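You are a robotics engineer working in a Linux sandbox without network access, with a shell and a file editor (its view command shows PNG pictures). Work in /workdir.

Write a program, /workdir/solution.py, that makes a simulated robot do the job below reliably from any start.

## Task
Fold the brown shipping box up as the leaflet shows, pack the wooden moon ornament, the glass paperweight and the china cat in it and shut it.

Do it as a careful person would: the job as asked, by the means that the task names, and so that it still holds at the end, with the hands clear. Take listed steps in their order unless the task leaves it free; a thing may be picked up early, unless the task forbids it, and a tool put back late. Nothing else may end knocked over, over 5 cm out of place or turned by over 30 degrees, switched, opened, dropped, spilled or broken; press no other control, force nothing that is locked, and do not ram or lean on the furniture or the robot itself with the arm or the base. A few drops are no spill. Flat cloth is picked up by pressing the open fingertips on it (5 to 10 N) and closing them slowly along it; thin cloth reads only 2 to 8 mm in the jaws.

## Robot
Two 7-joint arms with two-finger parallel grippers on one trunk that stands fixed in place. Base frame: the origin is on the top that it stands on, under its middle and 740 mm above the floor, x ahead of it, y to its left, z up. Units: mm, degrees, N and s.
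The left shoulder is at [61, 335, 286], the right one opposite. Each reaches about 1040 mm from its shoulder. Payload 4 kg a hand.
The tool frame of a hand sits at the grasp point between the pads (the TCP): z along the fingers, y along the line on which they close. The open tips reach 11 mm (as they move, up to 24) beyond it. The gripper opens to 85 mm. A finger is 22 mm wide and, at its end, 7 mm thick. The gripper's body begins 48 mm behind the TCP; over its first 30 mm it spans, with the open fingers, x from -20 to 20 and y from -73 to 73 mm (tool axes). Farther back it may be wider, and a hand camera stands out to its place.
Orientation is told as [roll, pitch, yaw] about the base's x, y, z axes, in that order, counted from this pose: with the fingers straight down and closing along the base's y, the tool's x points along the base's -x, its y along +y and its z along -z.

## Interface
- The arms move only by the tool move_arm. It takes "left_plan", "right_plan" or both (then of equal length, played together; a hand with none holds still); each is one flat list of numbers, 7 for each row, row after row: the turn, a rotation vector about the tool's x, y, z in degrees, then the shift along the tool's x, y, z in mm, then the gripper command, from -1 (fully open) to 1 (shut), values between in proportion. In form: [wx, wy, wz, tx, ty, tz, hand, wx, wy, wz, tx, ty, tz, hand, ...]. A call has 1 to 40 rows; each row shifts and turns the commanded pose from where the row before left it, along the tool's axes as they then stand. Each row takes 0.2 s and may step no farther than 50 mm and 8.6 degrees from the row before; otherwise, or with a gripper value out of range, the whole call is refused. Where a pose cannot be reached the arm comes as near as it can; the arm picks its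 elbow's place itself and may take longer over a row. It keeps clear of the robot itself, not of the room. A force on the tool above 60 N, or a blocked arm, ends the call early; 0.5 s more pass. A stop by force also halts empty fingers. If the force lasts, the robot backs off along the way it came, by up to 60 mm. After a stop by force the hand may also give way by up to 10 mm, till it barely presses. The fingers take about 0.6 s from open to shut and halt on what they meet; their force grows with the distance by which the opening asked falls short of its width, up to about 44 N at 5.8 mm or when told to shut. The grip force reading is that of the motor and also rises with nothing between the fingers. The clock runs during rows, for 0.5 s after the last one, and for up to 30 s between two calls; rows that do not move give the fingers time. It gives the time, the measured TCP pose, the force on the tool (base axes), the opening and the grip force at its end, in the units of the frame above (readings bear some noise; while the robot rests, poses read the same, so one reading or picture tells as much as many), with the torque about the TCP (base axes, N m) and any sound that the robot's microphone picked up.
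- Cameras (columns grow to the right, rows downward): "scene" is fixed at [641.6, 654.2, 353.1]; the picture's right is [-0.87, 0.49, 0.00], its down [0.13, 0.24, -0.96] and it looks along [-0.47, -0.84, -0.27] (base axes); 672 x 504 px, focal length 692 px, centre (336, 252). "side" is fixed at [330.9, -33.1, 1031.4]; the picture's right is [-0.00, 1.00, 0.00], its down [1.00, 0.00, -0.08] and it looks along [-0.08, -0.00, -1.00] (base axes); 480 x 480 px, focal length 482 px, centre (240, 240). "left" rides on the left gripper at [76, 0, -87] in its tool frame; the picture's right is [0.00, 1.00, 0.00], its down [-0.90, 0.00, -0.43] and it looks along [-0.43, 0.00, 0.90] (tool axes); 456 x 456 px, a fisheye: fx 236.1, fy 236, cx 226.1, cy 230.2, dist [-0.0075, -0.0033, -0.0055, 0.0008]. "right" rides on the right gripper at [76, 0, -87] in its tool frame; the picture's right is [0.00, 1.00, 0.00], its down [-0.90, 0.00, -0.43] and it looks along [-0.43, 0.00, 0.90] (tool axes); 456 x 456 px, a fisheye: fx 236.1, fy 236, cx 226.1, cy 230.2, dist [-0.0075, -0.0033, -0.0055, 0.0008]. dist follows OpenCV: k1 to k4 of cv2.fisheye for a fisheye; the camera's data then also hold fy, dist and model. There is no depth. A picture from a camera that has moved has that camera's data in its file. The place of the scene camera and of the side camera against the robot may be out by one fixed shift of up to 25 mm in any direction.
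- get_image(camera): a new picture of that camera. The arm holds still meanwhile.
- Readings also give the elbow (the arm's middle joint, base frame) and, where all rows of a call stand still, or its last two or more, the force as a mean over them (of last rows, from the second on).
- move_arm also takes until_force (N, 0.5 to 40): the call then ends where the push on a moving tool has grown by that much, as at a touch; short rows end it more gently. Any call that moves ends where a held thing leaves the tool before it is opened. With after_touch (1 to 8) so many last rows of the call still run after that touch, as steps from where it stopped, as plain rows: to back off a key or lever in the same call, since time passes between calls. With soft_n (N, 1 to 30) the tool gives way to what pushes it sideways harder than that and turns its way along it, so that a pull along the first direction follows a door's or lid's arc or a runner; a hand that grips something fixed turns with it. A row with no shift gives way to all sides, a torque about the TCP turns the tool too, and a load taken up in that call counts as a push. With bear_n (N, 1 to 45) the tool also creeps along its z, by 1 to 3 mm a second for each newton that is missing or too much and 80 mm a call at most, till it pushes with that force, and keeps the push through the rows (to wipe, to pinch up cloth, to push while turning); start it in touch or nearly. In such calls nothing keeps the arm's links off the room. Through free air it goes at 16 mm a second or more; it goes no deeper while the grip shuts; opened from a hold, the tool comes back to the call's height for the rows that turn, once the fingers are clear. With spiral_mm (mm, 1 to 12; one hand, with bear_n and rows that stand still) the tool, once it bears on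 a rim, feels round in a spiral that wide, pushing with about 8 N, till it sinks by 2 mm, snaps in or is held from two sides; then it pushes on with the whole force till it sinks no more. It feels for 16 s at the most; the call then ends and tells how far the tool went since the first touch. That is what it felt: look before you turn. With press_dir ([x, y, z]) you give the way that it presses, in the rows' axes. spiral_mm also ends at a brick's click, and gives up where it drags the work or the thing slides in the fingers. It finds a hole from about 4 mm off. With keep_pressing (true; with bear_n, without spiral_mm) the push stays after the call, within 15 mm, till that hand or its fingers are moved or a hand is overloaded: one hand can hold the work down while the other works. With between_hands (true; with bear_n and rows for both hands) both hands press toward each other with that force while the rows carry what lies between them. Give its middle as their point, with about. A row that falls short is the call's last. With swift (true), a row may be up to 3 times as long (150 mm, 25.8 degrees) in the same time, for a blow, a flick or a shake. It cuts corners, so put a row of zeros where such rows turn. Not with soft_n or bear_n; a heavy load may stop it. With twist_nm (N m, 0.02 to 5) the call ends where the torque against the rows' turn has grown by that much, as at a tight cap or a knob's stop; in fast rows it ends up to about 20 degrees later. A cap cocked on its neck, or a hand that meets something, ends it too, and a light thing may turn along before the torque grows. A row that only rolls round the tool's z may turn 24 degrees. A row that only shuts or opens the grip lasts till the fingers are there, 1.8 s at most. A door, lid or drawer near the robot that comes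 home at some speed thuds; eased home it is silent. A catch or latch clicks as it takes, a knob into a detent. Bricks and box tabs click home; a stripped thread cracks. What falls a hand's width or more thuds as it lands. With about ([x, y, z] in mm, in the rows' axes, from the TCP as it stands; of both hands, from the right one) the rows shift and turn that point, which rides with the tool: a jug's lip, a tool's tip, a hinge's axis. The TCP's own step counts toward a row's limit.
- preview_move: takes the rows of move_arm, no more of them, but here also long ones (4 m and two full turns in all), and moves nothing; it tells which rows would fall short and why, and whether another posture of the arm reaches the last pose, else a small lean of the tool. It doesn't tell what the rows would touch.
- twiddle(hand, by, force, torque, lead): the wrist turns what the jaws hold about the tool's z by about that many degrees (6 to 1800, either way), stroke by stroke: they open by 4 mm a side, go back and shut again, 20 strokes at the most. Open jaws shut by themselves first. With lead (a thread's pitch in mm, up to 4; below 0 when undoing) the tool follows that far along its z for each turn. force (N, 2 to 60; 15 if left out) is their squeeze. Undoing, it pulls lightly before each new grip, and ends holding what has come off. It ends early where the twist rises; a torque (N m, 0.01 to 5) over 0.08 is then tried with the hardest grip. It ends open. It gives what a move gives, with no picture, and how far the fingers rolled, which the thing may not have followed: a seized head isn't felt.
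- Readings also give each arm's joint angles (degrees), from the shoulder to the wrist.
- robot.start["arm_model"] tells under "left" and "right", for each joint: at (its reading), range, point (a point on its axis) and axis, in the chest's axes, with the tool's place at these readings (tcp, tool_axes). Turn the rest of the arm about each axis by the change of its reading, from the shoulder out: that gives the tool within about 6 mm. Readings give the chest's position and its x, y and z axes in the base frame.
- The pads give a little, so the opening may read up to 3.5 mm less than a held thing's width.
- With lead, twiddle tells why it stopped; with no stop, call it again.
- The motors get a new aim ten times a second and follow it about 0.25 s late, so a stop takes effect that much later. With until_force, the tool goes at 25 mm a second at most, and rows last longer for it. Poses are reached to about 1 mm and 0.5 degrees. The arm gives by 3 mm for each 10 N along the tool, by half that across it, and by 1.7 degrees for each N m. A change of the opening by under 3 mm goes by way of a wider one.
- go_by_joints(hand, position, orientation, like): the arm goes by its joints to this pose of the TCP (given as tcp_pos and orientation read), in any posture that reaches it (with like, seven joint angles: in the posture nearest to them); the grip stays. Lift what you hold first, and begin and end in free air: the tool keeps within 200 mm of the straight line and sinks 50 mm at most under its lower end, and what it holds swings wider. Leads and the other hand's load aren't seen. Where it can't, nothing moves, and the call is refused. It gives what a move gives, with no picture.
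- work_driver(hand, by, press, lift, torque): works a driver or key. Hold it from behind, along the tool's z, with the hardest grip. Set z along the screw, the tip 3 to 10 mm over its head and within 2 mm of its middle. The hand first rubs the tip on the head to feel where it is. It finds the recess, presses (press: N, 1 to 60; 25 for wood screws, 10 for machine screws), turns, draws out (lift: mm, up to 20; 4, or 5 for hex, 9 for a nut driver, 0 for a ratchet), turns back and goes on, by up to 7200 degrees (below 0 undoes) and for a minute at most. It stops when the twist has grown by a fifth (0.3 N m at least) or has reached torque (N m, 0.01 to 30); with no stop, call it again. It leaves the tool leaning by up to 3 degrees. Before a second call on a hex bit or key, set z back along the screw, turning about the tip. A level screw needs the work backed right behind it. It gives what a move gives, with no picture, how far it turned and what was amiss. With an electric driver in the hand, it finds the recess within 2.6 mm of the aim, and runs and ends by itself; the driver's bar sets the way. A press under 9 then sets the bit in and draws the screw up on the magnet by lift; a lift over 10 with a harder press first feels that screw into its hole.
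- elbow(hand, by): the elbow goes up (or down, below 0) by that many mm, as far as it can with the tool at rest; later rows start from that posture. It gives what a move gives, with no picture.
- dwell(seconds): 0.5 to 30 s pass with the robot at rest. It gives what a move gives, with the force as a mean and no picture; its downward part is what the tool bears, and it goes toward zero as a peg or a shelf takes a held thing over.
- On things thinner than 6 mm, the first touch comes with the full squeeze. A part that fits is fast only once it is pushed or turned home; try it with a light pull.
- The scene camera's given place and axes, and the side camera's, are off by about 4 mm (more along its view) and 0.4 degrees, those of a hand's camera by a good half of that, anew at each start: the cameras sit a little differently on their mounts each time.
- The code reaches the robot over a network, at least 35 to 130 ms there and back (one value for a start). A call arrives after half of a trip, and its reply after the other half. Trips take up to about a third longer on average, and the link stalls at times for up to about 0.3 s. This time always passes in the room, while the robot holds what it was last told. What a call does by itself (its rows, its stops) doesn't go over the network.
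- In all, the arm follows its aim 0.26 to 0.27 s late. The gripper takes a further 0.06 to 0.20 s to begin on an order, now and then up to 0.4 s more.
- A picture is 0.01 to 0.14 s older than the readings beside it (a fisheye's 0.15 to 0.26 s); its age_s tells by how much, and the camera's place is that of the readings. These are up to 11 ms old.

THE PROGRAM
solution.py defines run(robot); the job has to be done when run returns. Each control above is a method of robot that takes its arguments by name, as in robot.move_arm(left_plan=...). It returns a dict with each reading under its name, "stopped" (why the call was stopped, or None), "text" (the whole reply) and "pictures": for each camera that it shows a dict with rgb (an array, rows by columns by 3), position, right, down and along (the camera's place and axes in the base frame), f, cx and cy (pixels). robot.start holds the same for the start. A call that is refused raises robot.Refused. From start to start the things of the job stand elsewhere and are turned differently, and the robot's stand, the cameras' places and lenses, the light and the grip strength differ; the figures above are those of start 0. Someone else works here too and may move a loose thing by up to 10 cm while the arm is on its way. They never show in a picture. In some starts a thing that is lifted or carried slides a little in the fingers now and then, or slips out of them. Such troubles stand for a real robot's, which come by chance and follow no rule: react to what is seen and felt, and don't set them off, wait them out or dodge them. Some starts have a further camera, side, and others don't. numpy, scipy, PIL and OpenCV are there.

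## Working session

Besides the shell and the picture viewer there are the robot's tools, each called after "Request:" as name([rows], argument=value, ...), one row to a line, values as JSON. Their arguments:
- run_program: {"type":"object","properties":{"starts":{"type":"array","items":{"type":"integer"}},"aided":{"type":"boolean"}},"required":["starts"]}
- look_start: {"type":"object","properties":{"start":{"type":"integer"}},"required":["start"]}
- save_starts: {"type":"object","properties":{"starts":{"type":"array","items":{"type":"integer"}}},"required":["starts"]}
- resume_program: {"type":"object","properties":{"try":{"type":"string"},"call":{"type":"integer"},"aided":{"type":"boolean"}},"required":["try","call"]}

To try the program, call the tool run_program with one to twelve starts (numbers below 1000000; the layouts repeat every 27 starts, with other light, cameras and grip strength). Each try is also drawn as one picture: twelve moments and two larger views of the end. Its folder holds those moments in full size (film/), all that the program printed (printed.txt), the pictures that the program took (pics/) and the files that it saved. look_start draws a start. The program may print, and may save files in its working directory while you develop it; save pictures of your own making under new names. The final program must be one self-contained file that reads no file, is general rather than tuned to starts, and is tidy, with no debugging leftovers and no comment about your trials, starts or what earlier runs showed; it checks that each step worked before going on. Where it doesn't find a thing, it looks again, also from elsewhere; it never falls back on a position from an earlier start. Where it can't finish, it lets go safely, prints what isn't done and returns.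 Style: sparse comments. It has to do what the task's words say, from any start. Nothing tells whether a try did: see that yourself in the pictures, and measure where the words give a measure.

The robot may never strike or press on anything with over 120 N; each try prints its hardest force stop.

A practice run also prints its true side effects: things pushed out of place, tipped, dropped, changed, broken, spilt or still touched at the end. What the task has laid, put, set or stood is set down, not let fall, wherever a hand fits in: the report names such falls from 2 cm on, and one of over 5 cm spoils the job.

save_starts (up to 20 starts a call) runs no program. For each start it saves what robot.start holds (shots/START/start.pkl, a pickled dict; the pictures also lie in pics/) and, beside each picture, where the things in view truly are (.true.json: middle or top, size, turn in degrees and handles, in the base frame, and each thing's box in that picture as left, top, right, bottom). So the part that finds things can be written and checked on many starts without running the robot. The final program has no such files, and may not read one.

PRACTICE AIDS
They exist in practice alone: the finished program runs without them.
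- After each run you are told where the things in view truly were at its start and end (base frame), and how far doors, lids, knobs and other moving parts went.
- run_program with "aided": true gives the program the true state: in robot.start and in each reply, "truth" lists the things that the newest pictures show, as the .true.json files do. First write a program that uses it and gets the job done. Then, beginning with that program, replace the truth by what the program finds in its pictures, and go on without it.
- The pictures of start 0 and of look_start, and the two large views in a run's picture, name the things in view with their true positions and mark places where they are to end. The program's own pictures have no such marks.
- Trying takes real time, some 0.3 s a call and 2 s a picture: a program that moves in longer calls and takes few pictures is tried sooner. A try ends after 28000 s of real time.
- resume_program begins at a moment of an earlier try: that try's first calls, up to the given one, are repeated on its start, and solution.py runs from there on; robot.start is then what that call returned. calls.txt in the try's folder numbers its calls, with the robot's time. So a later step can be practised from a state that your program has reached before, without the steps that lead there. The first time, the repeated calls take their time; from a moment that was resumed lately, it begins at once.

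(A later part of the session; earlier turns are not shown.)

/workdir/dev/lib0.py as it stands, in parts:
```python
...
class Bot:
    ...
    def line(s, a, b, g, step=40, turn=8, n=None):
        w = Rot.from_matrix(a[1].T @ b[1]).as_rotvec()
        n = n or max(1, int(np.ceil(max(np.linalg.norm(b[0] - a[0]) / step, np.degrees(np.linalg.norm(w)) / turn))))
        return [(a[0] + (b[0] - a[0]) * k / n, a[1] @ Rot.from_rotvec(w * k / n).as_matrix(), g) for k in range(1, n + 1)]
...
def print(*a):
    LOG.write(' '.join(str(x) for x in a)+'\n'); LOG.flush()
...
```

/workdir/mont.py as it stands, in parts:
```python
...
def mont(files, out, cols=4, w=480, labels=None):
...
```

Request:
run_program(starts=[29,35,50,43,48,46,38,33,37,40], aided=true)

```text
start 29: the program ran to its end; ended at 21 s after 14 calls; force stops 0; side effects: none; picture: runs/048_start29/film.png
truly, at the start (base frame, mm): brown shipping box middle [85.0, 160.0, 2.0], turned -9.0 degrees; wooden moon ornament middle [144.0, 540.0, 14.0], turned 73.0 degrees; brown shipping box inside top [85.0, 161.0, 3.0], turned -9.0 degrees; glass paperweight middle [3.0, 535.0, 16.0], turned -38.0 degrees; china cat middle [76.0, 652.0, 14.0], turned -77.0 degrees; brown shipping box right front ear middle [189.0, 40.0, 2.0], turned to -0.0 degrees (shut 90.0, open 0.0); brown shipping box right side middle [205.0, 141.0, 2.0], turned to 0.0 degrees (shut 90.0, open 0.0); brown shipping box right lid wing middle [226.0, 336.0, 2.0], turned to 0.0 degrees (shut 90.0, open 0.0); brown shipping box right back ear middle [221.0, 238.0, 2.0], turned to 0.0 degrees (shut 90.0, open 0.0); brown shipping box lid flap middle [130.0, 439.0, 2.0], turned to 0.0 degrees (shut 90.0, open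 0.0); brown shipping box front wall middle [70.0, 62.0, 2.0], turned to -0.0 degrees (shut 90.0, open 0.0); brown shipping box wall top middle [66.0, 36.0, 2.0], turned to -0.0 degrees (shut 90.0, open 0.0); brown shipping box inner wall middle [62.0, 11.0, 2.0], turned to 0.0 degrees (shut 90.0, open 0.0); brown shipping box lid middle [115.0, 351.0, 2.0], turned to 0.0 degrees (shut 90.0, open 0.0)
truly, at the end (base frame, mm): brown shipping box middle [85.0, 160.0, 2.0], turned -9.0 degrees; wooden moon ornament middle [144.0, 540.0, 14.0], turned 73.0 degrees; brown shipping box inside top [85.0, 161.0, 3.0], turned -9.0 degrees; glass paperweight middle [3.0, 535.0, 16.0], turned -38.0 degrees; china cat middle [76.0, 652.0, 14.0], turned -77.0 degrees; model tree middle [85.0, 820.0, 22.0], turned 90.0 degrees; wide tower middle [5.0, 820.0, 47.0], turned 90.0 degrees; brown shipping box right front ear middle [189.0, 40.0, 2.0], turned to -0.0 degrees (shut 90.0, open 0.0); large dome middle [85.0, 895.0, 30.0], turned 90.0 degrees; small dome middle [165.0, 895.0, 26.0], turned 90.0 degrees; brown shipping box lid flap middle [130.0, 439.0, 2.0], turned to 0.0 degrees (shut 90.0, open 0.0); short tower middle [5.0, 895.0, 28.0], turned 90.0 degrees; brown shipping box inner wall middle [62.0, 11.0, 2.0], turned to 0.0 degrees (shut 90.0, open 0.0); brown shipping box right side middle [205.0, 141.0, 2.0], turned to 0.0 degrees (shut 90.0, open 0.0); tall tower middle [-75.0, 895.0, 39.0], turned 90.0 degrees; brown shipping box wall top middle [66.0, 36.0, 2.0], turned to -0.0 degrees (shut 90.0, open 0.0)
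truly, parts that move: brown shipping box right front ear turns from 90 (shut) to 0 (open) degrees: -0 at the start, -0 to -0 on the way, -0 at the end; brown shipping box right side turns from 90 (shut) to 0 (open) degrees: 0 at the start, 0 to 0 on the way, 0 at the end; brown shipping box right lid wing turns from 90 (shut) to 0 (open) degrees: 0 at the start, 0 to 0 on the way, 0 at the end; brown shipping box right back ear turns from 90 (shut) to 0 (open) degrees: 0 at the start, 0 to 0 on the way, 0 at the end; brown shipping box lid flap turns from 90 (shut) to 0 (open) degrees: 0 at the start, 0 to 0 on the way, 0 at the end; brown shipping box front wall turns from 90 (shut) to 0 (open) degrees: -0 at the start, -0 to -0 on the way, -0 at the end; brown shipping box wall top turns from 90 (shut) to 0 (open) degrees: -0 at the start, -0 to -0 on the way, -0 at the end; brown shipping box inner wall turns from 90 (shut) to 0 (open) degrees: 0 at the start, 0 to 0 on the way, 0 at the end

start 35: the program ran to its end; ended at 21 s after 14 calls; force stops 0; side effects: none; picture: runs/048_start35/film.png
truly, at the start (base frame, mm): brown shipping box middle [30.0, 165.0, 2.0], turned 175.0 degrees; wooden moon ornament middle [168.0, -156.0, 14.0], turned -3.0 degrees; brown shipping box inside top [30.0, 163.0, 3.0], turned 175.0 degrees; glass paperweight middle [27.0, -187.0, 16.0], turned 34.0 degrees; china cat middle [242.0, -130.0, 14.0], turned -100.0 degrees; leaflet middle [376.0, 149.0, 133.0], turned -100.0 degrees; brown shipping box left front ear middle [160.0, 255.0, 2.0], turned to -0.0 degrees (shut 90.0, open 0.0); brown shipping box left lid wing middle [123.0, -41.0, 2.0], turned to 0.0 degrees (shut 90.0, open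 0.0); brown shipping box left side middle [151.0, 154.0, 2.0], turned to 0.0 degrees (shut 90.0, open 0.0); brown shipping box left back ear middle [142.0, 56.0, 2.0], turned to 0.0 degrees (shut 90.0, open 0.0)
truly, at the end (base frame, mm): brown shipping box middle [30.0, 165.0, 2.0], turned 175.0 degrees; wooden moon ornament middle [168.0, -156.0, 14.0], turned -3.0 degrees; brown shipping box inside top [30.0, 163.0, 3.0], turned 175.0 degrees; glass paperweight middle [27.0, -187.0, 16.0], turned 34.0 degrees; china cat middle [242.0, -130.0, 14.0], turned -100.0 degrees; leaflet middle [376.0, 149.0, 133.0], turned -100.0 degrees; large dome middle [65.0, -620.0, 30.0], turned -90.0 degrees; short tower middle [145.0, -545.0, 28.0], turned -90.0 degrees; tall tower middle [225.0, -545.0, 39.0], turned -90.0 degrees; large dome middle [65.0, -545.0, 30.0], turned -90.0 degrees; wide tower middle [145.0, -470.0, 47.0], turned -90.0 degrees; small dome middle [-15.0, -620.0, 26.0], turned -90.0 degrees; small dome middle [-15.0, -545.0, 26.0], turned -90.0 degrees; model tree middle [65.0, -470.0, 22.0], turned -90.0 degrees; brown shipping box left side middle [151.0, 154.0, 2.0], turned to 0.0 degrees (shut 90.0, open 0.0); brown shipping box left back ear middle [142.0, 56.0, 2.0], turned to 0.0 degrees (shut 90.0, open 0.0)
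truly, parts that move: brown shipping box left front ear turns from 90 (shut) to 0 (open) degrees: -0 at the start, -0 to -0 on the way, -0 at the end; brown shipping box left lid wing turns from 90 (shut) to 0 (open) degrees: 0 at the start, 0 to 0 on the way, 0 at the end; brown shipping box left side turns from 90 (shut) to 0 (open) degrees: 0 at the start, 0 to 0 on the way, 0 at the end; brown shipping box left back ear turns from 90 (shut) to 0 (open) degrees: 0 at the start, 0 to 0 on the way, 0 at the end

start 50: the program ran to its end; ended at 22 s after 14 calls; force stops 0; side effects: none; picture: runs/048_start50/film.png
truly, at the start (base frame, mm): brown shipping box middle [10.0, 166.0, 2.0], turned -173.0 degrees; wooden moon ornament middle [216.0, -253.0, 14.0], turned -92.0 degrees; brown shipping box inside top [10.0, 164.0, 3.0], turned -173.0 degrees; glass paperweight middle [237.0, -141.0, 16.0], turned 67.0 degrees; china cat middle [77.0, -180.0, 14.0], turned 15.0 degrees; leaflet middle [359.0, 133.0, 133.0], turned -87.0 degrees; leaflet middle [424.0, -610.0, 133.0], turned -90.0 degrees; brown shipping box left back ear middle [142.0, 82.0, 2.0], turned to 0.0 degrees (shut 90.0, open 0.0); brown shipping box left side middle [131.0, 180.0, 2.0], turned to 0.0 degrees (shut 90.0, open 0.0); brown shipping box left lid wing middle [144.0, -16.0, 2.0], turned to 0.0 degrees (shut 90.0, open 0.0); tall tower middle [225.0, -545.0, 39.0], turned -90.0 degrees; wide tower middle [145.0, -470.0, 47.0], turned -90.0 degrees; brown shipping box left front ear middle [118.0, 281.0, 2.0], turned to -0.0 degrees (shut 90.0, open 0.0)
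truly, at the end (base frame, mm): brown shipping box middle [10.0, 166.0, 2.0], turned -173.0 degrees; wooden moon ornament middle [216.0, -253.0, 14.0], turned -92.0 degrees; brown shipping box inside top [10.0, 164.0, 3.0], turned -173.0 degrees; glass paperweight middle [237.0, -141.0, 16.0], turned 67.0 degrees; china cat middle [77.0, -180.0, 14.0], turned 15.0 degrees; leaflet middle [359.0, 133.0, 133.0], turned -87.0 degrees; large dome middle [65.0, -620.0, 30.0], turned -90.0 degrees; short tower middle [145.0, -545.0, 28.0], turned -90.0 degrees; tall tower middle [225.0, -545.0, 39.0], turned -90.0 degrees; large dome middle [65.0, -545.0, 30.0], turned -90.0 degrees; wide tower middle [145.0, -470.0, 47.0], turned -90.0 degrees; small dome middle [-15.0, -620.0, 26.0], turned -90.0 degrees; small dome middle [-15.0, -545.0, 26.0], turned -90.0 degrees; model tree middle [65.0, -470.0, 22.0], turned -90.0 degrees; brown shipping box left back ear middle [142.0, 82.0, 2.0], turned to 0.0 degrees (shut 90.0, open 0.0); brown shipping box left side middle [131.0, 180.0, 2.0], turned to 0.0 degrees (shut 90.0, open 0.0)
truly, parts that move: brown shipping box left back ear turns from 90 (shut) to 0 (open) degrees: 0 at the start, 0 to 0 on the way, 0 at the end; brown shipping box left side turns from 90 (shut) to 0 (open) degrees: 0 at the start, 0 to 0 on the way, 0 at the end; brown shipping box left lid wing turns from 90 (shut) to 0 (open) degrees: 0 at the start, 0 to 0 on the way, 0 at the end; brown shipping box left front ear turns from 90 (shut) to 0 (open) degrees: -0 at the start, -0 to -0 on the way, -0 at the end; brown shipping box lid flap turns from 90 (shut) to 0 (open) degrees: 0 at the start, 0 to 0 on the way, 0 at the end; brown shipping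 box lid turns from 90 (shut) to 0 (open) degrees: 0 at the start, 0 to 0 on the way, 0 at the end; brown shipping box back wall turns from 90 (shut) to 0 (open) degrees: -0 at the start, -0 to -0 on the way, -0 at the end

start 43: the program ran to its end; ended at 22 s after 14 calls; force stops 0; side effects: none; picture: runs/048_start43/film.png
truly, at the start (base frame, mm): brown shipping box middle [197.0, 134.0, 2.0], turned 154.0 degrees; wooden moon ornament middle [302.0, -107.0, 14.0], turned -56.0 degrees; brown shipping box inside top [196.0, 132.0, 3.0], turned 154.0 degrees; glass paperweight middle [150.0, -320.0, 16.0], turned -74.0 degrees; china cat middle [188.0, -210.0, 14.0], turned -128.0 degrees; leaflet middle [494.0, -15.0, 133.0], turned -87.0 degrees; brown shipping box left front ear middle [350.0, 173.0, 2.0], turned to -0.0 degrees (shut 90.0, open 0.0); brown shipping box left side middle [307.0, 81.0, 2.0], turned to 0.0 degrees (shut 90.0, open 0.0); brown shipping box left back ear middle [264.0, -8.0, 2.0], turned to 0.0 degrees (shut 90.0, open 0.0); brown shipping box front wall middle [240.0, 223.0, 2.0], turned to -0.0 degrees (shut 90.0, open 0.0); brown shipping box wall top middle [251.0, 246.0, 2.0], turned to -0.0 degrees (shut 90.0, open 0.0); brown shipping box inner wall middle [262.0, 269.0, 2.0], turned to 0.0 degrees (shut 90.0, open 0.0); brown shipping box left lid wing middle [213.0, -92.0, 2.0], turned to 0.0 degrees (shut 90.0, open 0.0); brown shipping box back wall middle [154.0, 44.0, 2.0], turned to -0.0 degrees (shut 90.0, open 0.0); wide tower middle [195.0, -520.0, 47.0], turned -90.0 degrees; leaflet middle [474.0, -660.0, 133.0], turned -90.0 degrees
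truly, at the end (base frame, mm): brown shipping box middle [197.0, 134.0, 2.0], turned 154.0 degrees; wooden moon ornament middle [302.0, -107.0, 14.0], turned -56.0 degrees; brown shipping box inside top [196.0, 132.0, 3.0], turned 154.0 degrees; glass paperweight middle [150.0, -320.0, 16.0], turned -74.0 degrees; china cat middle [188.0, -210.0, 14.0], turned -128.0 degrees; large dome middle [115.0, -670.0, 30.0], turned -90.0 degrees; large dome middle [115.0, -595.0, 30.0], turned -90.0 degrees; short tower middle [195.0, -595.0, 28.0], turned -90.0 degrees; small dome middle [35.0, -670.0, 26.0], turned -90.0 degrees; wide tower middle [195.0, -520.0, 47.0], turned -90.0 degrees; small dome middle [35.0, -595.0, 26.0], turned -90.0 degrees; leaflet middle [494.0, -15.0, 133.0], turned -87.0 degrees; brown shipping box left side middle [307.0, 81.0, 2.0], turned to 0.0 degrees (shut 90.0, open 0.0); tall tower middle [275.0, -595.0, 39.0], turned -90.0 degrees; model tree middle [115.0, -520.0, 22.0], turned -90.0 degrees; brown shipping box left front ear middle [350.0, 173.0, 2.0], turned to -0.0 degrees (shut 90.0, open 0.0)
truly, parts that move: brown shipping box left front ear turns from 90 (shut) to 0 (open) degrees: -0 at the start, -0 to -0 on the way, -0 at the end; brown shipping box left side turns from 90 (shut) to 0 (open) degrees: 0 at the start, 0 to 0 on the way, 0 at the end; brown shipping box left back ear turns from 90 (shut) to 0 (open) degrees: 0 at the start, 0 to 0 on the way, 0 at the end; brown shipping box front wall turns from 90 (shut) to 0 (open) degrees: -0 at the start, -0 to -0 on the way, -0 at the end; brown shipping box wall top turns from 90 (shut) to 0 (open) degrees: -0 at the start, -0 to -0 on the way, -0 at the end; brown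 shipping box inner wall turns from 90 (shut) to 0 (open) degrees: 0 at the start, 0 to 0 on the way, 0 at the end; brown shipping box left lid wing turns from 90 (shut) to 0 (open) degrees: 0 at the start, 0 to 0 on the way, 0 at the end; brown shipping box back wall turns from 90 (shut) to 0 (open) degrees: -0 at the start, -0 to -0 on the way, -0 at the end

start 48: the program ran to its end; ended at 21 s after 14 calls; force stops 0; side effects: none; picture: runs/048_start48/film.png
truly, at the start (base frame, mm): brown shipping box middle [199.0, 119.0, 2.0], turned -34.0 degrees; wooden moon ornament middle [104.0, 557.0, 14.0], turned 116.0 degrees; brown shipping box inside top [200.0, 121.0, 3.0], turned -34.0 degrees; glass paperweight middle [249.0, 530.0, 16.0], turned -83.0 degrees; china cat middle [314.0, 630.0, 14.0], turned 141.0 degrees; brown shipping box right side middle [300.0, 52.0, 2.0], turned to 0.0 degrees (shut 90.0, open 0.0); brown shipping box right back ear middle [355.0, 134.0, 2.0], turned to 0.0 degrees (shut 90.0, open 0.0); brown shipping box right front ear middle [244.0, -33.0, 2.0], turned to -0.0 degrees (shut 90.0, open 0.0); brown shipping box right lid wing middle [400.0, 221.0, 2.0], turned to 0.0 degrees (shut 90.0, open 0.0); wide tower middle [105.0, 820.0, 47.0], turned 90.0 degrees; brown shipping box back wall middle [254.0, 202.0, 2.0], turned to -0.0 degrees (shut 90.0, open 0.0); model tree middle [185.0, 820.0, 22.0], turned 90.0 degrees; brown shipping box front wall middle [144.0, 37.0, 2.0], turned to -0.0 degrees (shut 90.0, open 0.0); brown shipping box wall top middle [130.0, 15.0, 2.0], turned to -0.0 degrees (shut 90.0, open 0.0); brown shipping box lid middle [306.0, 280.0, 2.0], turned to -0.0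 degrees (shut 90.0, open 0.0); brown shipping box inner wall middle [116.0, -6.0, 2.0], turned to 0.0 degrees (shut 90.0, open 0.0)
truly, at the end (base frame, mm): brown shipping box middle [199.0, 119.0, 2.0], turned -34.0 degrees; wooden moon ornament middle [104.0, 557.0, 14.0], turned 116.0 degrees; brown shipping box inside top [200.0, 121.0, 3.0], turned -34.0 degrees; glass paperweight middle [249.0, 530.0, 16.0], turned -83.0 degrees; china cat middle [314.0, 630.0, 14.0], turned 141.0 degrees; wide tower middle [105.0, 820.0, 47.0], turned 90.0 degrees; brown shipping box right front ear middle [244.0, -33.0, 2.0], turned to -0.0 degrees (shut 90.0, open 0.0); model tree middle [185.0, 820.0, 22.0], turned 90.0 degrees; brown shipping box right side middle [300.0, 52.0, 2.0], turned to 0.0 degrees (shut 90.0, open 0.0); short tower middle [105.0, 895.0, 28.0], turned 90.0 degrees; brown shipping box wall top middle [130.0, 15.0, 2.0], turned to -0.0 degrees (shut 90.0, open 0.0); brown shipping box inner wall middle [116.0, -6.0, 2.0], turned to 0.0 degrees (shut 90.0, open 0.0); large dome middle [185.0, 895.0, 30.0], turned 90.0 degrees; tall tower middle [25.0, 895.0, 39.0], turned 90.0 degrees; brown shipping box front wall middle [144.0, 37.0, 2.0], turned to -0.0 degrees (shut 90.0, open 0.0); small dome middle [265.0, 895.0, 26.0], turned 90.0 degrees
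truly, parts that move: brown shipping box right side turns from 90 (shut) to 0 (open) degrees: 0 at the start, 0 to 0 on the way, 0 at the end; brown shipping box right back ear turns from 90 (shut) to 0 (open) degrees: 0 at the start, 0 to 0 on the way, 0 at the end; brown shipping box right front ear turns from 90 (shut) to 0 (open) degrees: -0 at the start, -0 to -0 on the way, -0 at the end; brown shipping box right lid wing turns from 90 (shut) to 0 (open) degrees: 0 at the start, 0 to 0 on the way, 0 at the end; brown shipping box back wall turns from 90 (shut) to 0 (open) degrees: -0 at the start, -0 to -0 on the way, -0 at the end; brown shipping box front wall turns from 90 (shut) to 0 (open) degrees: -0 at the start, -0 to -0 on the way, -0 at the end; brown shipping box wall top turns from 90 (shut) to 0 (open) degrees: -0 at the start, -0 to -0 on the way, -0 at the end; brown shipping box lid turns from 90 (shut) to 0 (open) degrees: -0 at the start, -0 to -0 on the way, -0 at the end

start 46: the program ran to its end; ended at 22 s after 14 calls; force stops 0; side effects: none; picture: runs/048_start46/film.png
truly, at the start (base frame, mm): brown shipping box middle [107.0, -170.0, 2.0], turned 167.0 degrees; wooden moon ornament middle [119.0, -602.0, 14.0], turned 57.0 degrees; brown shipping box inside top [107.0, -172.0, 3.0], turned 167.0 degrees; glass paperweight middle [28.0, -689.0, 16.0], turned -34.0 degrees; china cat middle [231.0, -551.0, 14.0], turned -31.0 degrees; leaflet middle [403.0, -212.0, 133.0], turned -93.0 degrees; brown shipping box left front ear middle [248.0, -97.0, 2.0], turned to -0.0 degrees (shut 90.0, open 0.0); brown shipping box left side middle [226.0, -196.0, 2.0], turned to 0.0 degrees (shut 90.0, open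 0.0); brown shipping box inner wall middle [140.0, -23.0, 2.0], turned to 0.0 degrees (shut 90.0, open 0.0); brown shipping box wall top middle [134.0, -48.0, 2.0], turned to -0.0 degrees (shut 90.0, open 0.0); brown shipping box front wall middle [129.0, -73.0, 2.0], turned to -0.0 degrees (shut 90.0, open 0.0); brown shipping box left back ear middle [204.0, -293.0, 2.0], turned to 0.0 degrees (shut 90.0, open 0.0); leaflet middle [474.0, -960.0, 133.0], turned -90.0 degrees; wide tower middle [195.0, -820.0, 47.0], turned -90.0 degrees; tall tower middle [275.0, -895.0, 39.0], turned -90.0 degrees; brown shipping box left lid wing middle [174.0, -386.0, 2.0], turned to 0.0 degrees (shut 90.0, open 0.0)
truly, at the end (base frame, mm): brown shipping box middle [107.0, -170.0, 2.0], turned 167.0 degrees; wooden moon ornament middle [119.0, -602.0, 14.0], turned 57.0 degrees; brown shipping box inside top [107.0, -172.0, 3.0], turned 167.0 degrees; glass paperweight middle [28.0, -689.0, 16.0], turned -34.0 degrees; china cat middle [231.0, -551.0, 14.0], turned -31.0 degrees; wide tower middle [195.0, -820.0, 47.0], turned -90.0 degrees; model tree middle [115.0, -820.0, 22.0], turned -90.0 degrees; large dome middle [115.0, -895.0, 30.0], turned -90.0 degrees; brown shipping box inner wall middle [140.0, -23.0, 2.0], turned to 0.0 degrees (shut 90.0, open 0.0); short tower middle [195.0, -895.0, 28.0], turned -90.0 degrees; brown shipping box left front ear middle [248.0, -97.0, 2.0], turned to -0.0 degrees (shut 90.0, open 0.0); small dome middle [35.0, -895.0, 26.0], turned -90.0 degrees; brown shipping box wall top middle [134.0, -48.0, 2.0], turned to -0.0 degrees (shut 90.0, open 0.0); brown shipping box lid flap middle [46.0, -446.0, 2.0], turned to 0.0 degrees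 (shut 90.0, open 0.0); tall tower middle [275.0, -895.0, 39.0], turned -90.0 degrees; leaflet middle [403.0, -212.0, 133.0], turned -93.0 degrees
truly, parts that move: brown shipping box left front ear turns from 90 (shut) to 0 (open) degrees: -0 at the start, -0 to -0 on the way, -0 at the end; brown shipping box left side turns from 90 (shut) to 0 (open) degrees: 0 at the start, 0 to 0 on the way, 0 at the end; brown shipping box inner wall turns from 90 (shut) to 0 (open) degrees: 0 at the start, 0 to 0 on the way, 0 at the end; brown shipping box wall top turns from 90 (shut) to 0 (open) degrees: -0 at the start, -0 to -0 on the way, -0 at the end; brown shipping box front wall turns from 90 (shut) to 0 (open) degrees: -0 at the start, -0 to -0 on the way, -0 at the end; brown shipping box left back ear turns from 90 (shut) to 0 (open) degrees: 0 at the start, 0 to 0 on the way, 0 at the end; brown shipping box left lid wing turns from 90 (shut) to 0 (open) degrees: 0 at the start, 0 to 0 on the way, 0 at the end; brown shipping box back wall turns from 90 (shut) to 0 (open) degrees: -0 at the start, -0 to -0 on the way, -0 at the end

start 38: the program ran to its end; ended at 23 s after 14 calls; force stops 0; side effects: none; picture: runs/048_start38/film.png
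truly, at the start (base frame, mm): brown shipping box middle [145.0, 152.0, 2.0], turned 9.0 degrees; wooden moon ornament middle [3.0, 560.0, 14.0], turned 106.0 degrees; brown shipping box inside top [144.0, 154.0, 3.0], turned 9.0 degrees; glass paperweight middle [175.0, 494.0, 16.0], turned -104.0 degrees; china cat middle [152.0, 636.0, 14.0], turned 42.0 degrees; brown shipping box right front ear middle [280.0, 70.0, 2.0], turned to -0.0 degrees (shut 90.0, open 0.0); brown shipping box right lid wing middle [225.0, 363.0, 2.0], turned to 0.0 degrees (shut 90.0, open 0.0); brown shipping box right side middle [265.0, 171.0, 2.0], turned to 0.0 degrees (shut 90.0, open 0.0); brown shipping box right back ear middle [250.0, 269.0, 2.0], turned to 0.0 degrees (shut 90.0, open 0.0); brown shipping box inner wall middle [168.0, 4.0, 2.0], turned to 0.0 degrees (shut 90.0, open 0.0); brown shipping box wall top middle [164.0, 29.0, 2.0], turned to -0.0 degrees (shut 90.0, open 0.0); brown shipping box front wall middle [160.0, 54.0, 2.0], turned to -0.0 degrees (shut 90.0, open 0.0); brown shipping box lid flap middle [101.0, 432.0, 2.0], turned to 0.0 degrees (shut 90.0, open 0.0); brown shipping box lid middle [115.0, 343.0, 2.0], turned to 0.0 degrees (shut 90.0, open 0.0); brown shipping box back wall middle [129.0, 251.0, 2.0], turned to -0.0 degrees (shut 90.0, open 0.0); brown shipping box left front ear middle [40.0, 33.0, 2.0], turned to -0.0 degrees (shut 90.0, open 0.0)
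truly, at the end (base frame, mm): brown shipping box middle [145.0, 152.0, 2.0], turned 9.0 degrees; wooden moon ornament middle [3.0, 560.0, 14.0], turned 106.0 degrees; brown shipping box inside top [144.0, 154.0, 3.0], turned 9.0 degrees; glass paperweight middle [175.0, 494.0, 16.0], turned -104.0 degrees; china cat middle [152.0, 636.0, 14.0], turned 42.0 degrees; model tree middle [85.0, 820.0, 22.0], turned 90.0 degrees; wide tower middle [5.0, 820.0, 47.0], turned 90.0 degrees; brown shipping box inner wall middle [168.0, 4.0, 2.0], turned to 0.0 degrees (shut 90.0, open 0.0); brown shipping box right front ear middle [280.0, 70.0, 2.0], turned to -0.0 degrees (shut 90.0, open 0.0); brown shipping box wall top middle [164.0, 29.0, 2.0], turned to -0.0 degrees (shut 90.0, open 0.0); large dome middle [85.0, 895.0, 30.0], turned 90.0 degrees; small dome middle [165.0, 895.0, 26.0], turned 90.0 degrees; brown shipping box front wall middle [160.0, 54.0, 2.0], turned to -0.0 degrees (shut 90.0, open 0.0); brown shipping box lid flap middle [101.0, 432.0, 2.0], turned to 0.0 degrees (shut 90.0, open 0.0); short tower middle [5.0, 895.0, 28.0], turned 90.0 degrees; tall tower middle [-75.0, 895.0, 39.0], turned 90.0 degrees
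truly, parts that move: brown shipping box right front ear turns from 90 (shut) to 0 (open) degrees: -0 at the start, -0 to -0 on the way, -0 at the end; brown shipping box right lid wing turns from 90 (shut) to 0 (open) degrees: 0 at the start, 0 to 0 on the way, 0 at the end; brown shipping box right side turns from 90 (shut) to 0 (open) degrees: 0 at the start, 0 to 0 on the way, 0 at the end; brown shipping box right back ear turns from 90 (shut) to 0 (open) degrees: 0 at the start, 0 to 0 on the way, 0 at the end; brown shipping box inner wall turns from 90 (shut) to 0 (open) degrees: 0 at the start, 0 to 0 on the way, 0 at the end; brown shipping box wall top turns from 90 (shut) to 0 (open) degrees: -0 at the start, -0 to -0 on the way, -0 at the end; brown shipping box front wall turns from 90 (shut) to 0 (open) degrees: -0 at the start, -0 to -0 on the way, -0 at the end; brown shipping box lid flap turns from 90 (shut) to 0 (open) degrees: 0 at the start, 0 to 0 on the way, 0 at the end

start 33: the program ran to its end; ended at 22 s after 14 calls; force stops 0; side effects: none; picture: runs/048_start33/film.png
truly, at the start (base frame, mm): brown shipping box middle [250.0, 250.0, 2.0], turned -177.0 degrees; wooden moon ornament middle [255.0, -220.0, 14.0], turned -137.0 degrees; brown shipping box inside top [251.0, 248.0, 3.0], turned -177.0 degrees; glass paperweight middle [101.0, -130.0, 16.0], turned -104.0 degrees; china cat middle [-6.0, -211.0, 14.0], turned 166.0 degrees; leaflet middle [503.0, 151.0, 133.0], turned -94.0 degrees; brown shipping box left lid wing middle [373.0, 60.0, 2.0], turned to 0.0 degrees (shut 90.0, open 0.0); brown shipping box left front ear middle [366.0, 358.0, 2.0], turned to -0.0 degrees (shut 90.0,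 open 0.0); brown shipping box left side middle [372.0, 257.0, 2.0], turned to 0.0 degrees (shut 90.0, open 0.0); brown shipping box lid flap middle [266.0, -32.0, 2.0], turned to 0.0 degrees (shut 90.0, open 0.0); brown shipping box left back ear middle [377.0, 158.0, 2.0], turned to 0.0 degrees (shut 90.0, open 0.0); brown shipping box lid middle [261.0, 57.0, 2.0], turned to 0.0 degrees (shut 90.0, open 0.0); brown shipping box front wall middle [245.0, 349.0, 2.0], turned to -0.0 degrees (shut 90.0, open 0.0); brown shipping box wall top middle [244.0, 375.0, 2.0], turned to -0.0 degrees (shut 90.0, open 0.0); brown shipping box inner wall middle [242.0, 400.0, 2.0], turned to 0.0 degrees (shut 90.0, open 0.0); brown shipping box back wall middle [256.0, 151.0, 2.0], turned to -0.0 degrees (shut 90.0, open 0.0)
truly, at the end (base frame, mm): brown shipping box middle [250.0, 250.0, 2.0], turned -177.0 degrees; wooden moon ornament middle [255.0, -220.0, 14.0], turned -137.0 degrees; brown shipping box inside top [251.0, 248.0, 3.0], turned -177.0 degrees; glass paperweight middle [101.0, -130.0, 16.0], turned -104.0 degrees; china cat middle [-6.0, -211.0, 14.0], turned 166.0 degrees; leaflet middle [503.0, 151.0, 133.0], turned -94.0 degrees; large dome middle [115.0, -570.0, 30.0], turned -90.0 degrees; brown shipping box back wall middle [256.0, 151.0, 2.0], turned to -0.0 degrees (shut 90.0, open 0.0); small dome middle [35.0, -570.0, 26.0], turned -90.0 degrees; brown shipping box lid middle [261.0, 57.0, 2.0], turned to 0.0 degrees (shut 90.0, open 0.0); brown shipping box left lid wing middle [373.0, 60.0, 2.0], turned to 0.0 degrees (shut 90.0, open 0.0); brown shipping box left back ear middle [377.0, 158.0, 2.0], turned to 0.0 degrees (shut 90.0, open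 0.0); large dome middle [115.0, -495.0, 30.0], turned -90.0 degrees; short tower middle [195.0, -495.0, 28.0], turned -90.0 degrees; brown shipping box lid flap middle [266.0, -32.0, 2.0], turned to 0.0 degrees (shut 90.0, open 0.0); small dome middle [35.0, -495.0, 26.0], turned -90.0 degrees
truly, parts that move: brown shipping box left lid wing turns from 90 (shut) to 0 (open) degrees: 0 at the start, 0 to 0 on the way, 0 at the end; brown shipping box left front ear turns from 90 (shut) to 0 (open) degrees: -0 at the start, -0 to -0 on the way, -0 at the end; brown shipping box left side turns from 90 (shut) to 0 (open) degrees: 0 at the start, 0 to 0 on the way, 0 at the end; brown shipping box lid flap turns from 90 (shut) to 0 (open) degrees: 0 at the start, 0 to 0 on the way, 0 at the end; brown shipping box left back ear turns from 90 (shut) to 0 (open) degrees: 0 at the start, 0 to 0 on the way, 0 at the end; brown shipping box lid turns from 90 (shut) to 0 (open) degrees: 0 at the start, 0 to 0 on the way, 0 at the end; brown shipping box front wall turns from 90 (shut) to 0 (open) degrees: -0 at the start, -0 to -0 on the way, -0 at the end; brown shipping box wall top turns from 90 (shut) to 0 (open) degrees: -0 at the start, -0 to -0 on the way, -0 at the end

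start 37: the program ran to its end; ended at 21 s after 14 calls; force stops 0; side effects: none; picture: runs/048_start37/film.png
truly, at the start (base frame, mm): brown shipping box middle [60.0, -170.0, 2.0], turned -166.0 degrees; wooden moon ornament middle [203.0, -507.0, 14.0], turned 47.0 degrees; brown shipping box inside top [60.0, -171.0, 3.0], turned -166.0 degrees; glass paperweight middle [90.0, -595.0, 16.0], turned 66.0 degrees; china cat middle [-13.0, -582.0, 14.0], turned 134.0 degrees; leaflet middle [389.0, -129.0, 133.0], turned -77.0 degrees; brown shipping box left lid wing middle [215.0, -334.0, 2.0], turned to 0.0 degrees (shut 90.0, open 0.0); brown shipping box lid flap middle [127.0, -444.0, 2.0], turned to 0.0 degrees (shut 90.0, open 0.0); brown shipping box left side middle [178.0, -141.0, 2.0], turned to 0.0 degrees (shut 90.0, open 0.0); brown shipping box left back ear middle [201.0, -237.0, 2.0], turned to 0.0 degrees (shut 90.0, open 0.0)
truly, at the end (base frame, mm): brown shipping box middle [60.0, -170.0, 2.0], turned -166.0 degrees; wooden moon ornament middle [203.0, -507.0, 14.0], turned 47.0 degrees; brown shipping box inside top [60.0, -171.0, 3.0], turned -166.0 degrees; glass paperweight middle [90.0, -595.0, 16.0], turned 66.0 degrees; china cat middle [-13.0, -582.0, 14.0], turned 134.0 degrees; wide tower middle [145.0, -770.0, 47.0], turned -90.0 degrees; model tree middle [65.0, -770.0, 22.0], turned -90.0 degrees; leaflet middle [389.0, -129.0, 133.0], turned -77.0 degrees; short tower middle [145.0, -845.0, 28.0], turned -90.0 degrees; tall tower middle [225.0, -845.0, 39.0], turned -90.0 degrees; large dome middle [65.0, -845.0, 30.0], turned -90.0 degrees; small dome middle [-15.0, -845.0, 26.0], turned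 -90.0 degrees; brown shipping box left front ear middle [154.0, -42.0, 2.0], turned to -0.0 degrees (shut 90.0, open 0.0); brown shipping box lid flap middle [127.0, -444.0, 2.0], turned to 0.0 degrees (shut 90.0, open 0.0); large dome middle [65.0, -920.0, 30.0], turned -90.0 degrees; small dome middle [-15.0, -920.0, 26.0], turned -90.0 degrees
truly, parts that move: brown shipping box left lid wing turns from 90 (shut) to 0 (open) degrees: 0 at the start, 0 to 0 on the way, 0 at the end; brown shipping box lid flap turns from 90 (shut) to 0 (open) degrees: 0 at the start, 0 to 0 on the way, 0 at the end; brown shipping box left side turns from 90 (shut) to 0 (open) degrees: 0 at the start, 0 to 0 on the way, 0 at the end; brown shipping box left back ear turns from 90 (shut) to 0 (open) degrees: 0 at the start, 0 to 0 on the way, 0 at the end; brown shipping box left front ear turns from 90 (shut) to 0 (open) degrees: -0 at the start, -0 to -0 on the way, -0 at the end; brown shipping box back wall turns from 90 (shut) to 0 (open) degrees: -0 at the start, -0 to -0 on the way, -0 at the end; brown shipping box front wall turns from 90 (shut) to 0 (open) degrees: -0 at the start, -0 to -0 on the way, -0 at the end; brown shipping box wall top turns from 90 (shut) to 0 (open) degrees: -0 at the start, -0 to -0 on the way, -0 at the end

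start 40: the program ran to its end; ended at 21 s after 14 calls; force stops 0; side effects: none; picture: runs/048_start40/film.png
truly, at the start (base frame, mm): brown shipping box middle [225.0, -194.0, 2.0], turned -10.0 degrees; wooden moon ornament middle [220.0, 197.0, 14.0], turned -29.0 degrees; brown shipping box inside top [225.0, -193.0, 3.0], turned -10.0 degrees; glass paperweight middle [215.0, 316.0, 16.0], turned 15.0 degrees; china cat middle [309.0, 184.0, 14.0], turned 172.0 degrees; brown shipping box right back ear middle [361.0, -117.0, 2.0], turned to 0.0 degrees (shut 90.0, open 0.0); brown shipping box right lid wing middle [368.0, -20.0, 2.0], turned to 0.0 degrees (shut 90.0, open 0.0); brown shipping box right side middle [345.0, -215.0, 2.0], turned to 0.0 degrees (shut 90.0, open 0.0); brown shipping box back wall middle [241.0, -96.0, 2.0], turned to -0.0 degrees (shut 90.0, open 0.0); brown shipping box lid middle [257.0, -4.0, 2.0], turned to -0.0 degrees (shut 90.0, open 0.0); brown shipping box right front ear middle [328.0, -315.0, 2.0], turned to -0.0 degrees (shut 90.0, open 0.0); brown shipping box lid flap middle [272.0, 85.0, 2.0], turned to 0.0 degrees (shut 90.0, open 0.0); small dome middle [265.0, 495.0, 26.0], turned 90.0 degrees; model tree middle [185.0, 420.0, 22.0], turned 90.0 degrees; brown shipping box front wall middle [208.0, -292.0, 2.0], turned to -0.0 degrees (shut 90.0, open 0.0); brown shipping box wall top middle [204.0, -318.0, 2.0], turned to -0.0 degrees (shut 90.0, open 0.0)
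truly, at the end (base frame, mm): brown shipping box middle [225.0, -194.0, 2.0], turned -10.0 degrees; wooden moon ornament middle [220.0, 197.0, 14.0], turned -29.0 degrees; brown shipping box inside top [225.0, -193.0, 3.0], turned -10.0 degrees; glass paperweight middle [215.0, 316.0, 16.0], turned 15.0 degrees; china cat middle [309.0, 184.0, 14.0], turned 172.0 degrees; large dome middle [185.0, 570.0, 30.0], turned 90.0 degrees; brown shipping box back wall middle [241.0, -96.0, 2.0], turned to -0.0 degrees (shut 90.0, open 0.0); brown shipping box right back ear middle [361.0, -117.0, 2.0], turned to 0.0 degrees (shut 90.0, open 0.0); short tower middle [105.0, 495.0, 28.0], turned 90.0 degrees; brown shipping box right lid wing middle [368.0, -20.0, 2.0], turned to 0.0 degrees (shut 90.0, open 0.0); brown shipping box lid middle [257.0, -4.0, 2.0], turned to -0.0 degrees (shut 90.0, open 0.0); brown shipping box right side middle [345.0, -215.0, 2.0], turned to 0.0 degrees (shut 90.0, open 0.0); small dome middle [265.0, 570.0, 26.0], turned 90.0 degrees; tall tower middle [25.0, 495.0, 39.0], turned 90.0 degrees; large dome middle [185.0, 495.0, 30.0], turned 90.0 degrees; wide tower middle [105.0, 420.0, 47.0], turned 90.0 degrees
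truly, parts that move: brown shipping box right back ear turns from 90 (shut) to 0 (open) degrees: 0 at the start, 0 to 0 on the way, 0 at the end; brown shipping box right lid wing turns from 90 (shut) to 0 (open) degrees: 0 at the start, 0 to 0 on the way, 0 at the end; brown shipping box right side turns from 90 (shut) to 0 (open) degrees: 0 at the start, 0 to 0 on the way, 0 at the end; brown shipping box back wall turns from 90 (shut) to 0 (open) degrees: -0 at the start, -0 to -0 on the way, -0 at the end; brown shipping box lid turns from 90 (shut) to 0 (open) degrees: -0 at the start, -0 to -0 on the way, -0 at the end; brown shipping box right front ear turns from 90 (shut) to 0 (open) degrees: -0 at the start, -0 to -0 on the way, -0 at the end; brown shipping box lid flap turns from 90 (shut) to 0 (open) degrees: 0 at the start, 0 to 0 on the way, 0 at the end; brown shipping box front wall turns from 90 (shut) to 0 (open) degrees: -0 at the start, -0 to -0 on the way, -0 at the end
```

```bash
cd /workdir; cat > dev/sv.py <<'EOF'
import pickle, numpy as np, cv2, glob
SS=[29,35,50,43,48,46,38,33,37,40]
def load(s):
    D,T=pickle.load(open(f'/workdir/runs/048_start{s}/survey.pkl','rb')); return D,T
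EOF
python3 - <<'EOF'
import sys; sys.path.insert(0,'/workdir/dev'); sys.path.insert(0,'/workdir')
from sv import *; from mont import mont
ims=[]
for s in (29,50,46):
    D,T=load(s); ims+=[c['rgb'][:,:,::-1].copy() for _,c,_ in D]
print({k:(v if k!='rgb' else v.dtype) for k,v in D[0][1].items()}, D[0][2].keys())
mont(ims,'/workdir/m1.png',4,400)
EOF
cut -c1-250 runs/048_start29/log.txt
```

```text
{'position': array([444.9, 201.1, 440.3]), 'right': array([ 9.0e-04, -1.0e+00,  6.2e-03]), 'down': array([-0.904 ,  0.0019,  0.4277]), 'along': array([-0.4277, -0.006 , -0.9039]), 'f': 236.1, 'cx': 226.1, 'cy': 230.2, 'fy': 236.0, 'dist': array([-0.0075, -0.0033, -0.0055,  0.0008]), 'model': 'fisheye', 'age_s': 0.228, 'rgb': dtype('uint8')} dict_keys(['stopped', 'text', 'time_s', 'left_tcp_pos', 'left_orientation', 'left_contact_force', 'left_mean force', 'left_ft_torque', 'left_finger_gap', 'left_gripper_force', 'left_joint angles', 'left_elbow', 'right_tcp_pos', 'right_orientation', 'right_contact_force', 'right_mean force', 'right_ft_torque', 'right_finger_gap', 'right_gripper_force', 'right_joint angles', 'right_elbow', "left joints allow a turn about the tool's z of", "right joints allow a turn about the tool's z of", 'chest position', 'chest axes'])
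370 200 0 (array([368.8, 199.6, 329.5]), array([ 24.5,   3.1,   1.8,  94.7,   0. ,  82. , -22.8]), array([ 82.5, 324.5, 705.4])) (array([ 370. , -201.3,  330.8]), array([ 49.6,   2.8,  29.2,  95.2,  -1.5,  82.3, -20.2]), array([  80.8, -318.5,  708.2
330 150 -90 (array([329.8, 149.6, 329.3]), array([27.1,  2. , -6.9, 96. ,  0.5, 81.9, 56. ]), array([ 73.5, 326.2, 705.7])) (array([ 330.2, -150.5,  328.7]), array([51.5,  1.2, 18.5, 97. , -0.1, 81.7, 57. ]), array([  71.8, -324. ,  704.9]))
300 110 -170 (array([299.5, 108.7, 329.2]), array([ 29.4,   2.4, -13.8,  95.7,   0.6,  81.8, 126.9]), array([ 77.3, 327.2, 707.3])) (array([ 301. , -110.3,  329. ]), array([ 52.6,   1.8,  10.9,  96.3,  -0.4,  82. , 128.3]), array([  71.1, -322.3,  70
370 420 -90 (array([368.8, 420.8, 327.9]), array([ -1.3,   0.9,  15.7,  97.4,  -0.2,  81.5, 107. ]), array([ 68.4, 334.3, 704.7]))
130 660 0 (array([131. , 659.5, 329.2]), array([-33.6,   3. ,  47.6,  95.8,  -2.2,  81.9,  81.4]), array([ 77.7, 352.4, 706.7]))
```

View /workdir/m1.png

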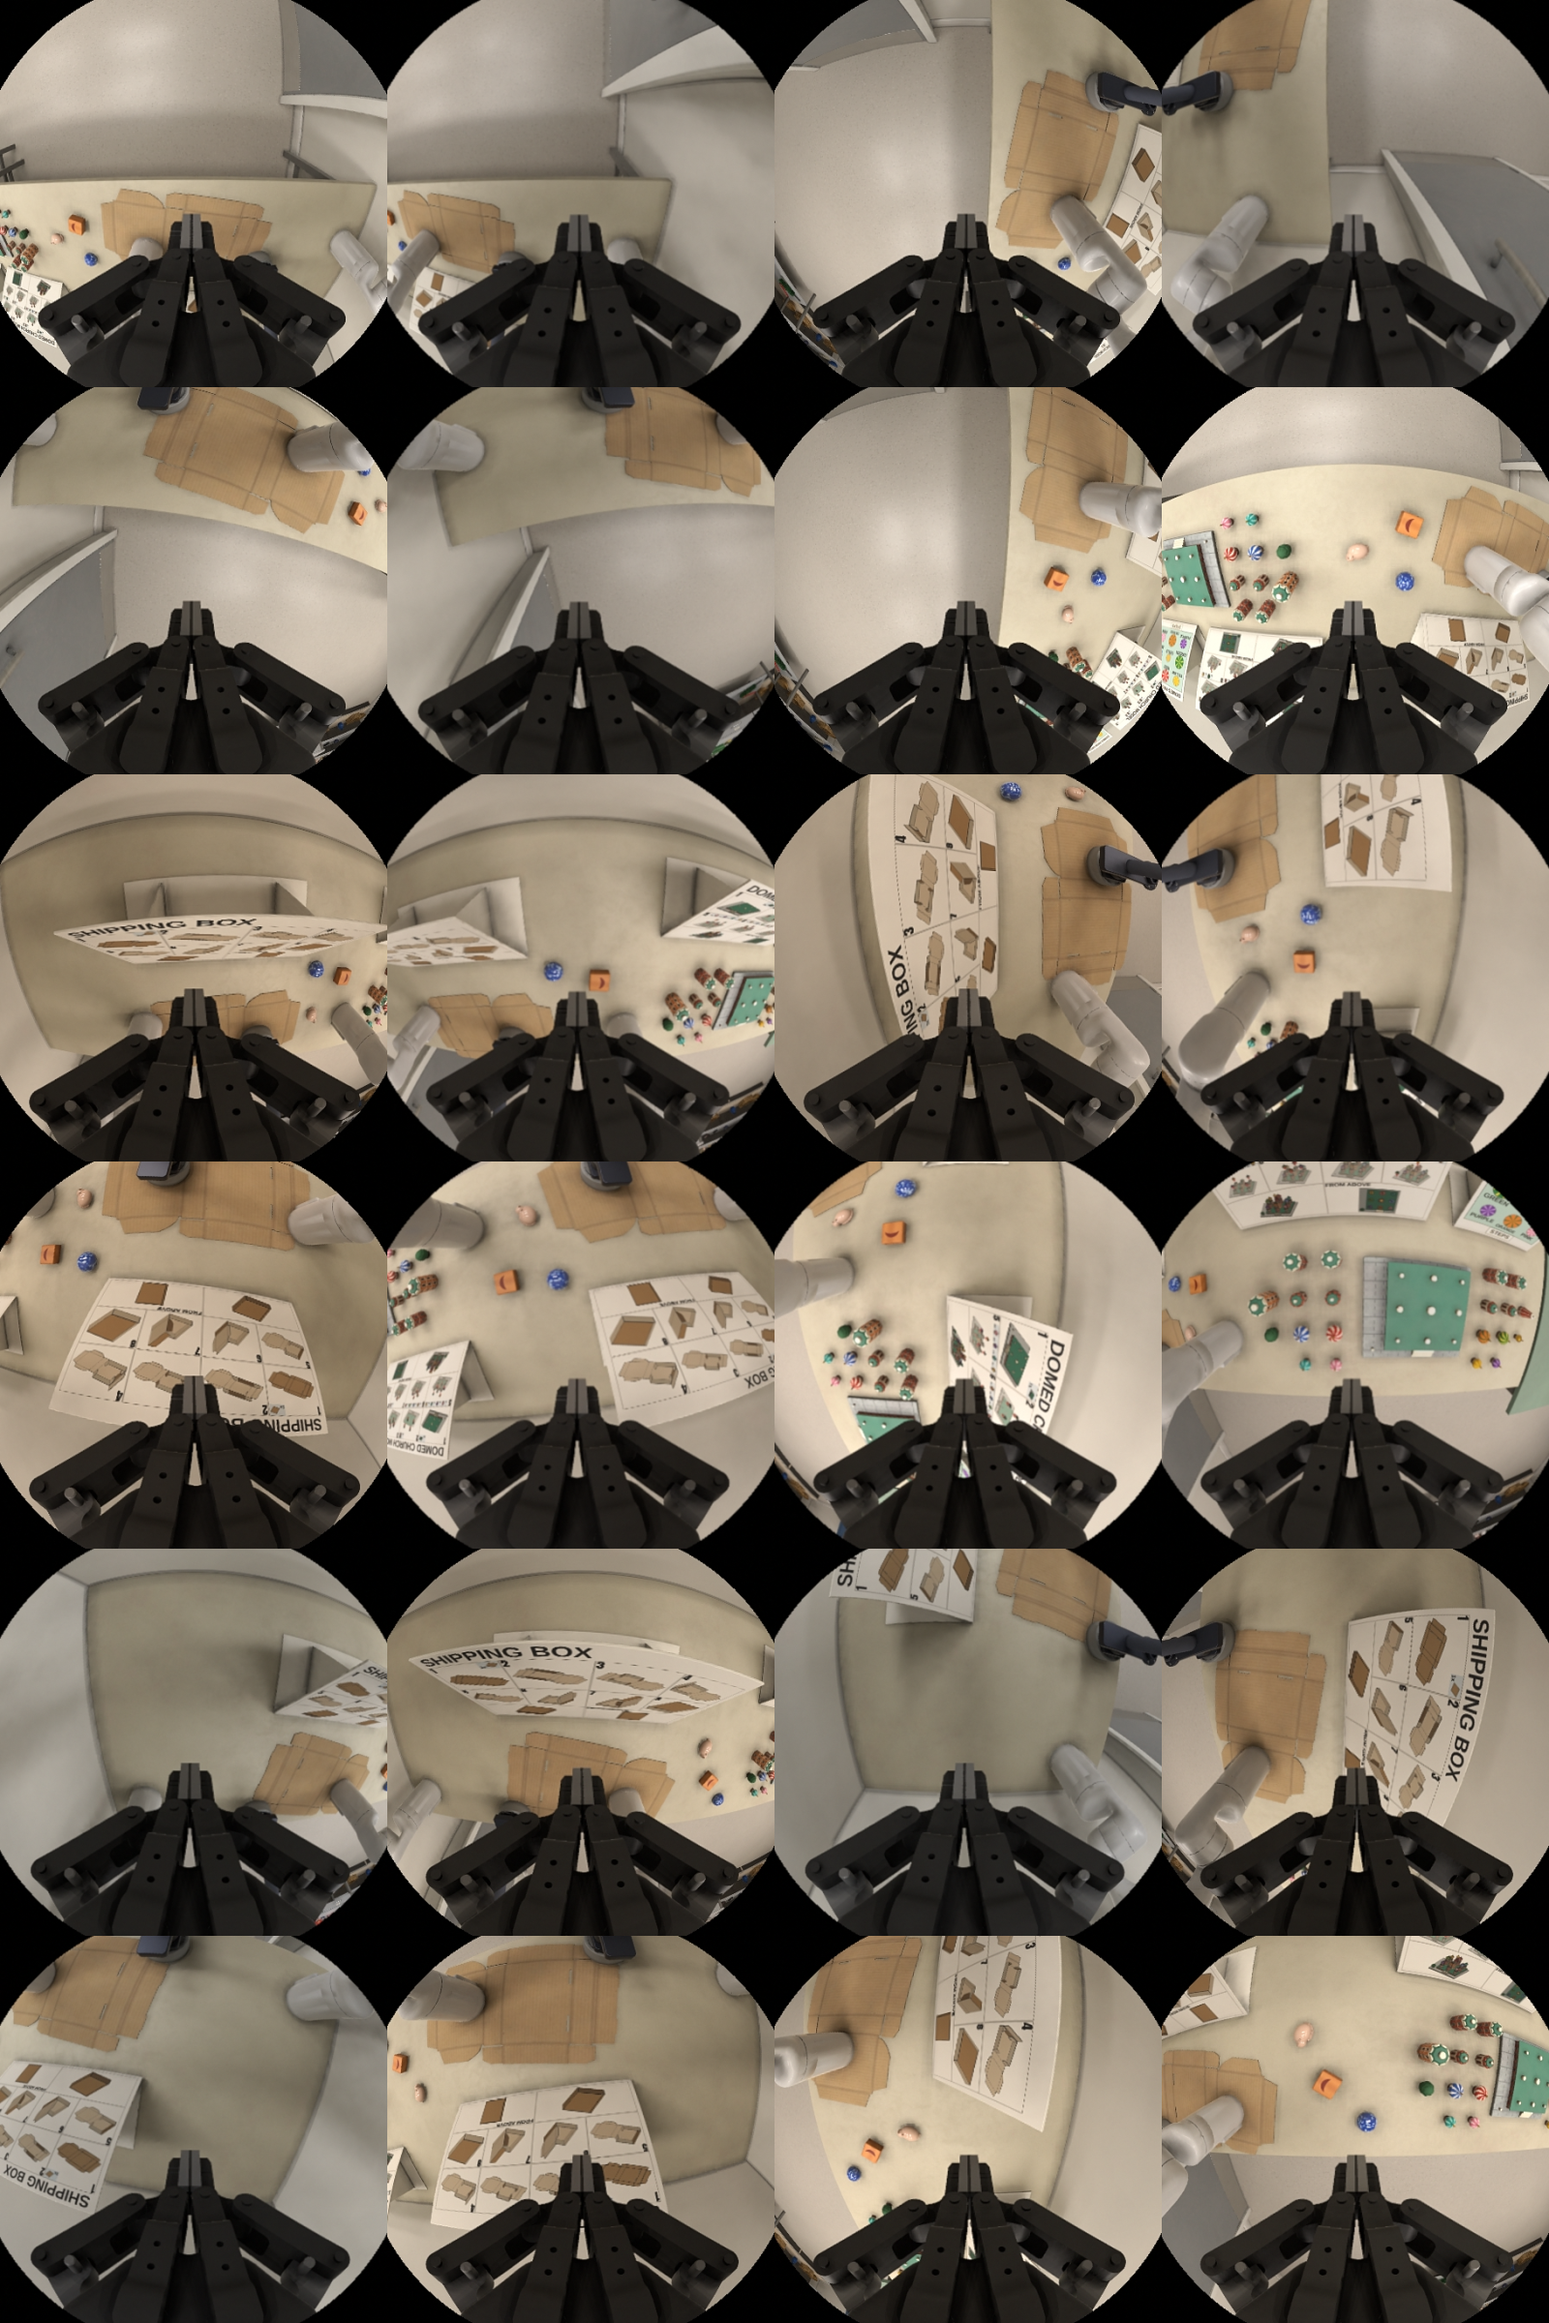

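```bash
cd /workdir; python3 - <<'EOF'
import sys; sys.path.insert(0,'/workdir/dev'); sys.path.insert(0,'/workdir')
from sv import *; from mont import mont
ims=[]
for s in SS:
    D,T=load(s)
    for hand in ('left','right'):
        H=np.zeros((160,160))
        for n,c,_ in D:
            if n!=hand: continue
            I=cv2.GaussianBlur(c['rgb'].astype(np.float32),(0,0),1.2); L=np.log(I+4)
            m=(I.mean(2)>60)&(I.max(2)<250)
            a=(L[...,0]-L[...,1])[m]; b=(L[...,1]-L[...,2])[m]
            H+=np.histogram2d(b,a,160,[[-.1,.7],[-.2,.6]])[0]
        im=cv2.applyColorMap((np.log1p(H)/np.log1p(H.max())*255).astype(np.uint8)[::-1],cv2.COLORMAP_INFERNO)
        im=cv2.resize(im,(320,320),interpolation=cv2.INTER_NEAREST)
        for v in (0,.2,.4): cv2.line(im,(int((v+.2)*400),0),(int((v+.2)*400),319),(90,90,90)); cv2.line(im,(0,int((.7-v)*400)),(319,int((.7-v)*400)),(90,90,90))
        cv2.putText(im,f'{s} {hand}',(4,16),0,.55,(0,255,255),1); ims.append(im)
mont(ims,'/workdir/m1.png',5,300)
EOF
```

```text
(no output)
```

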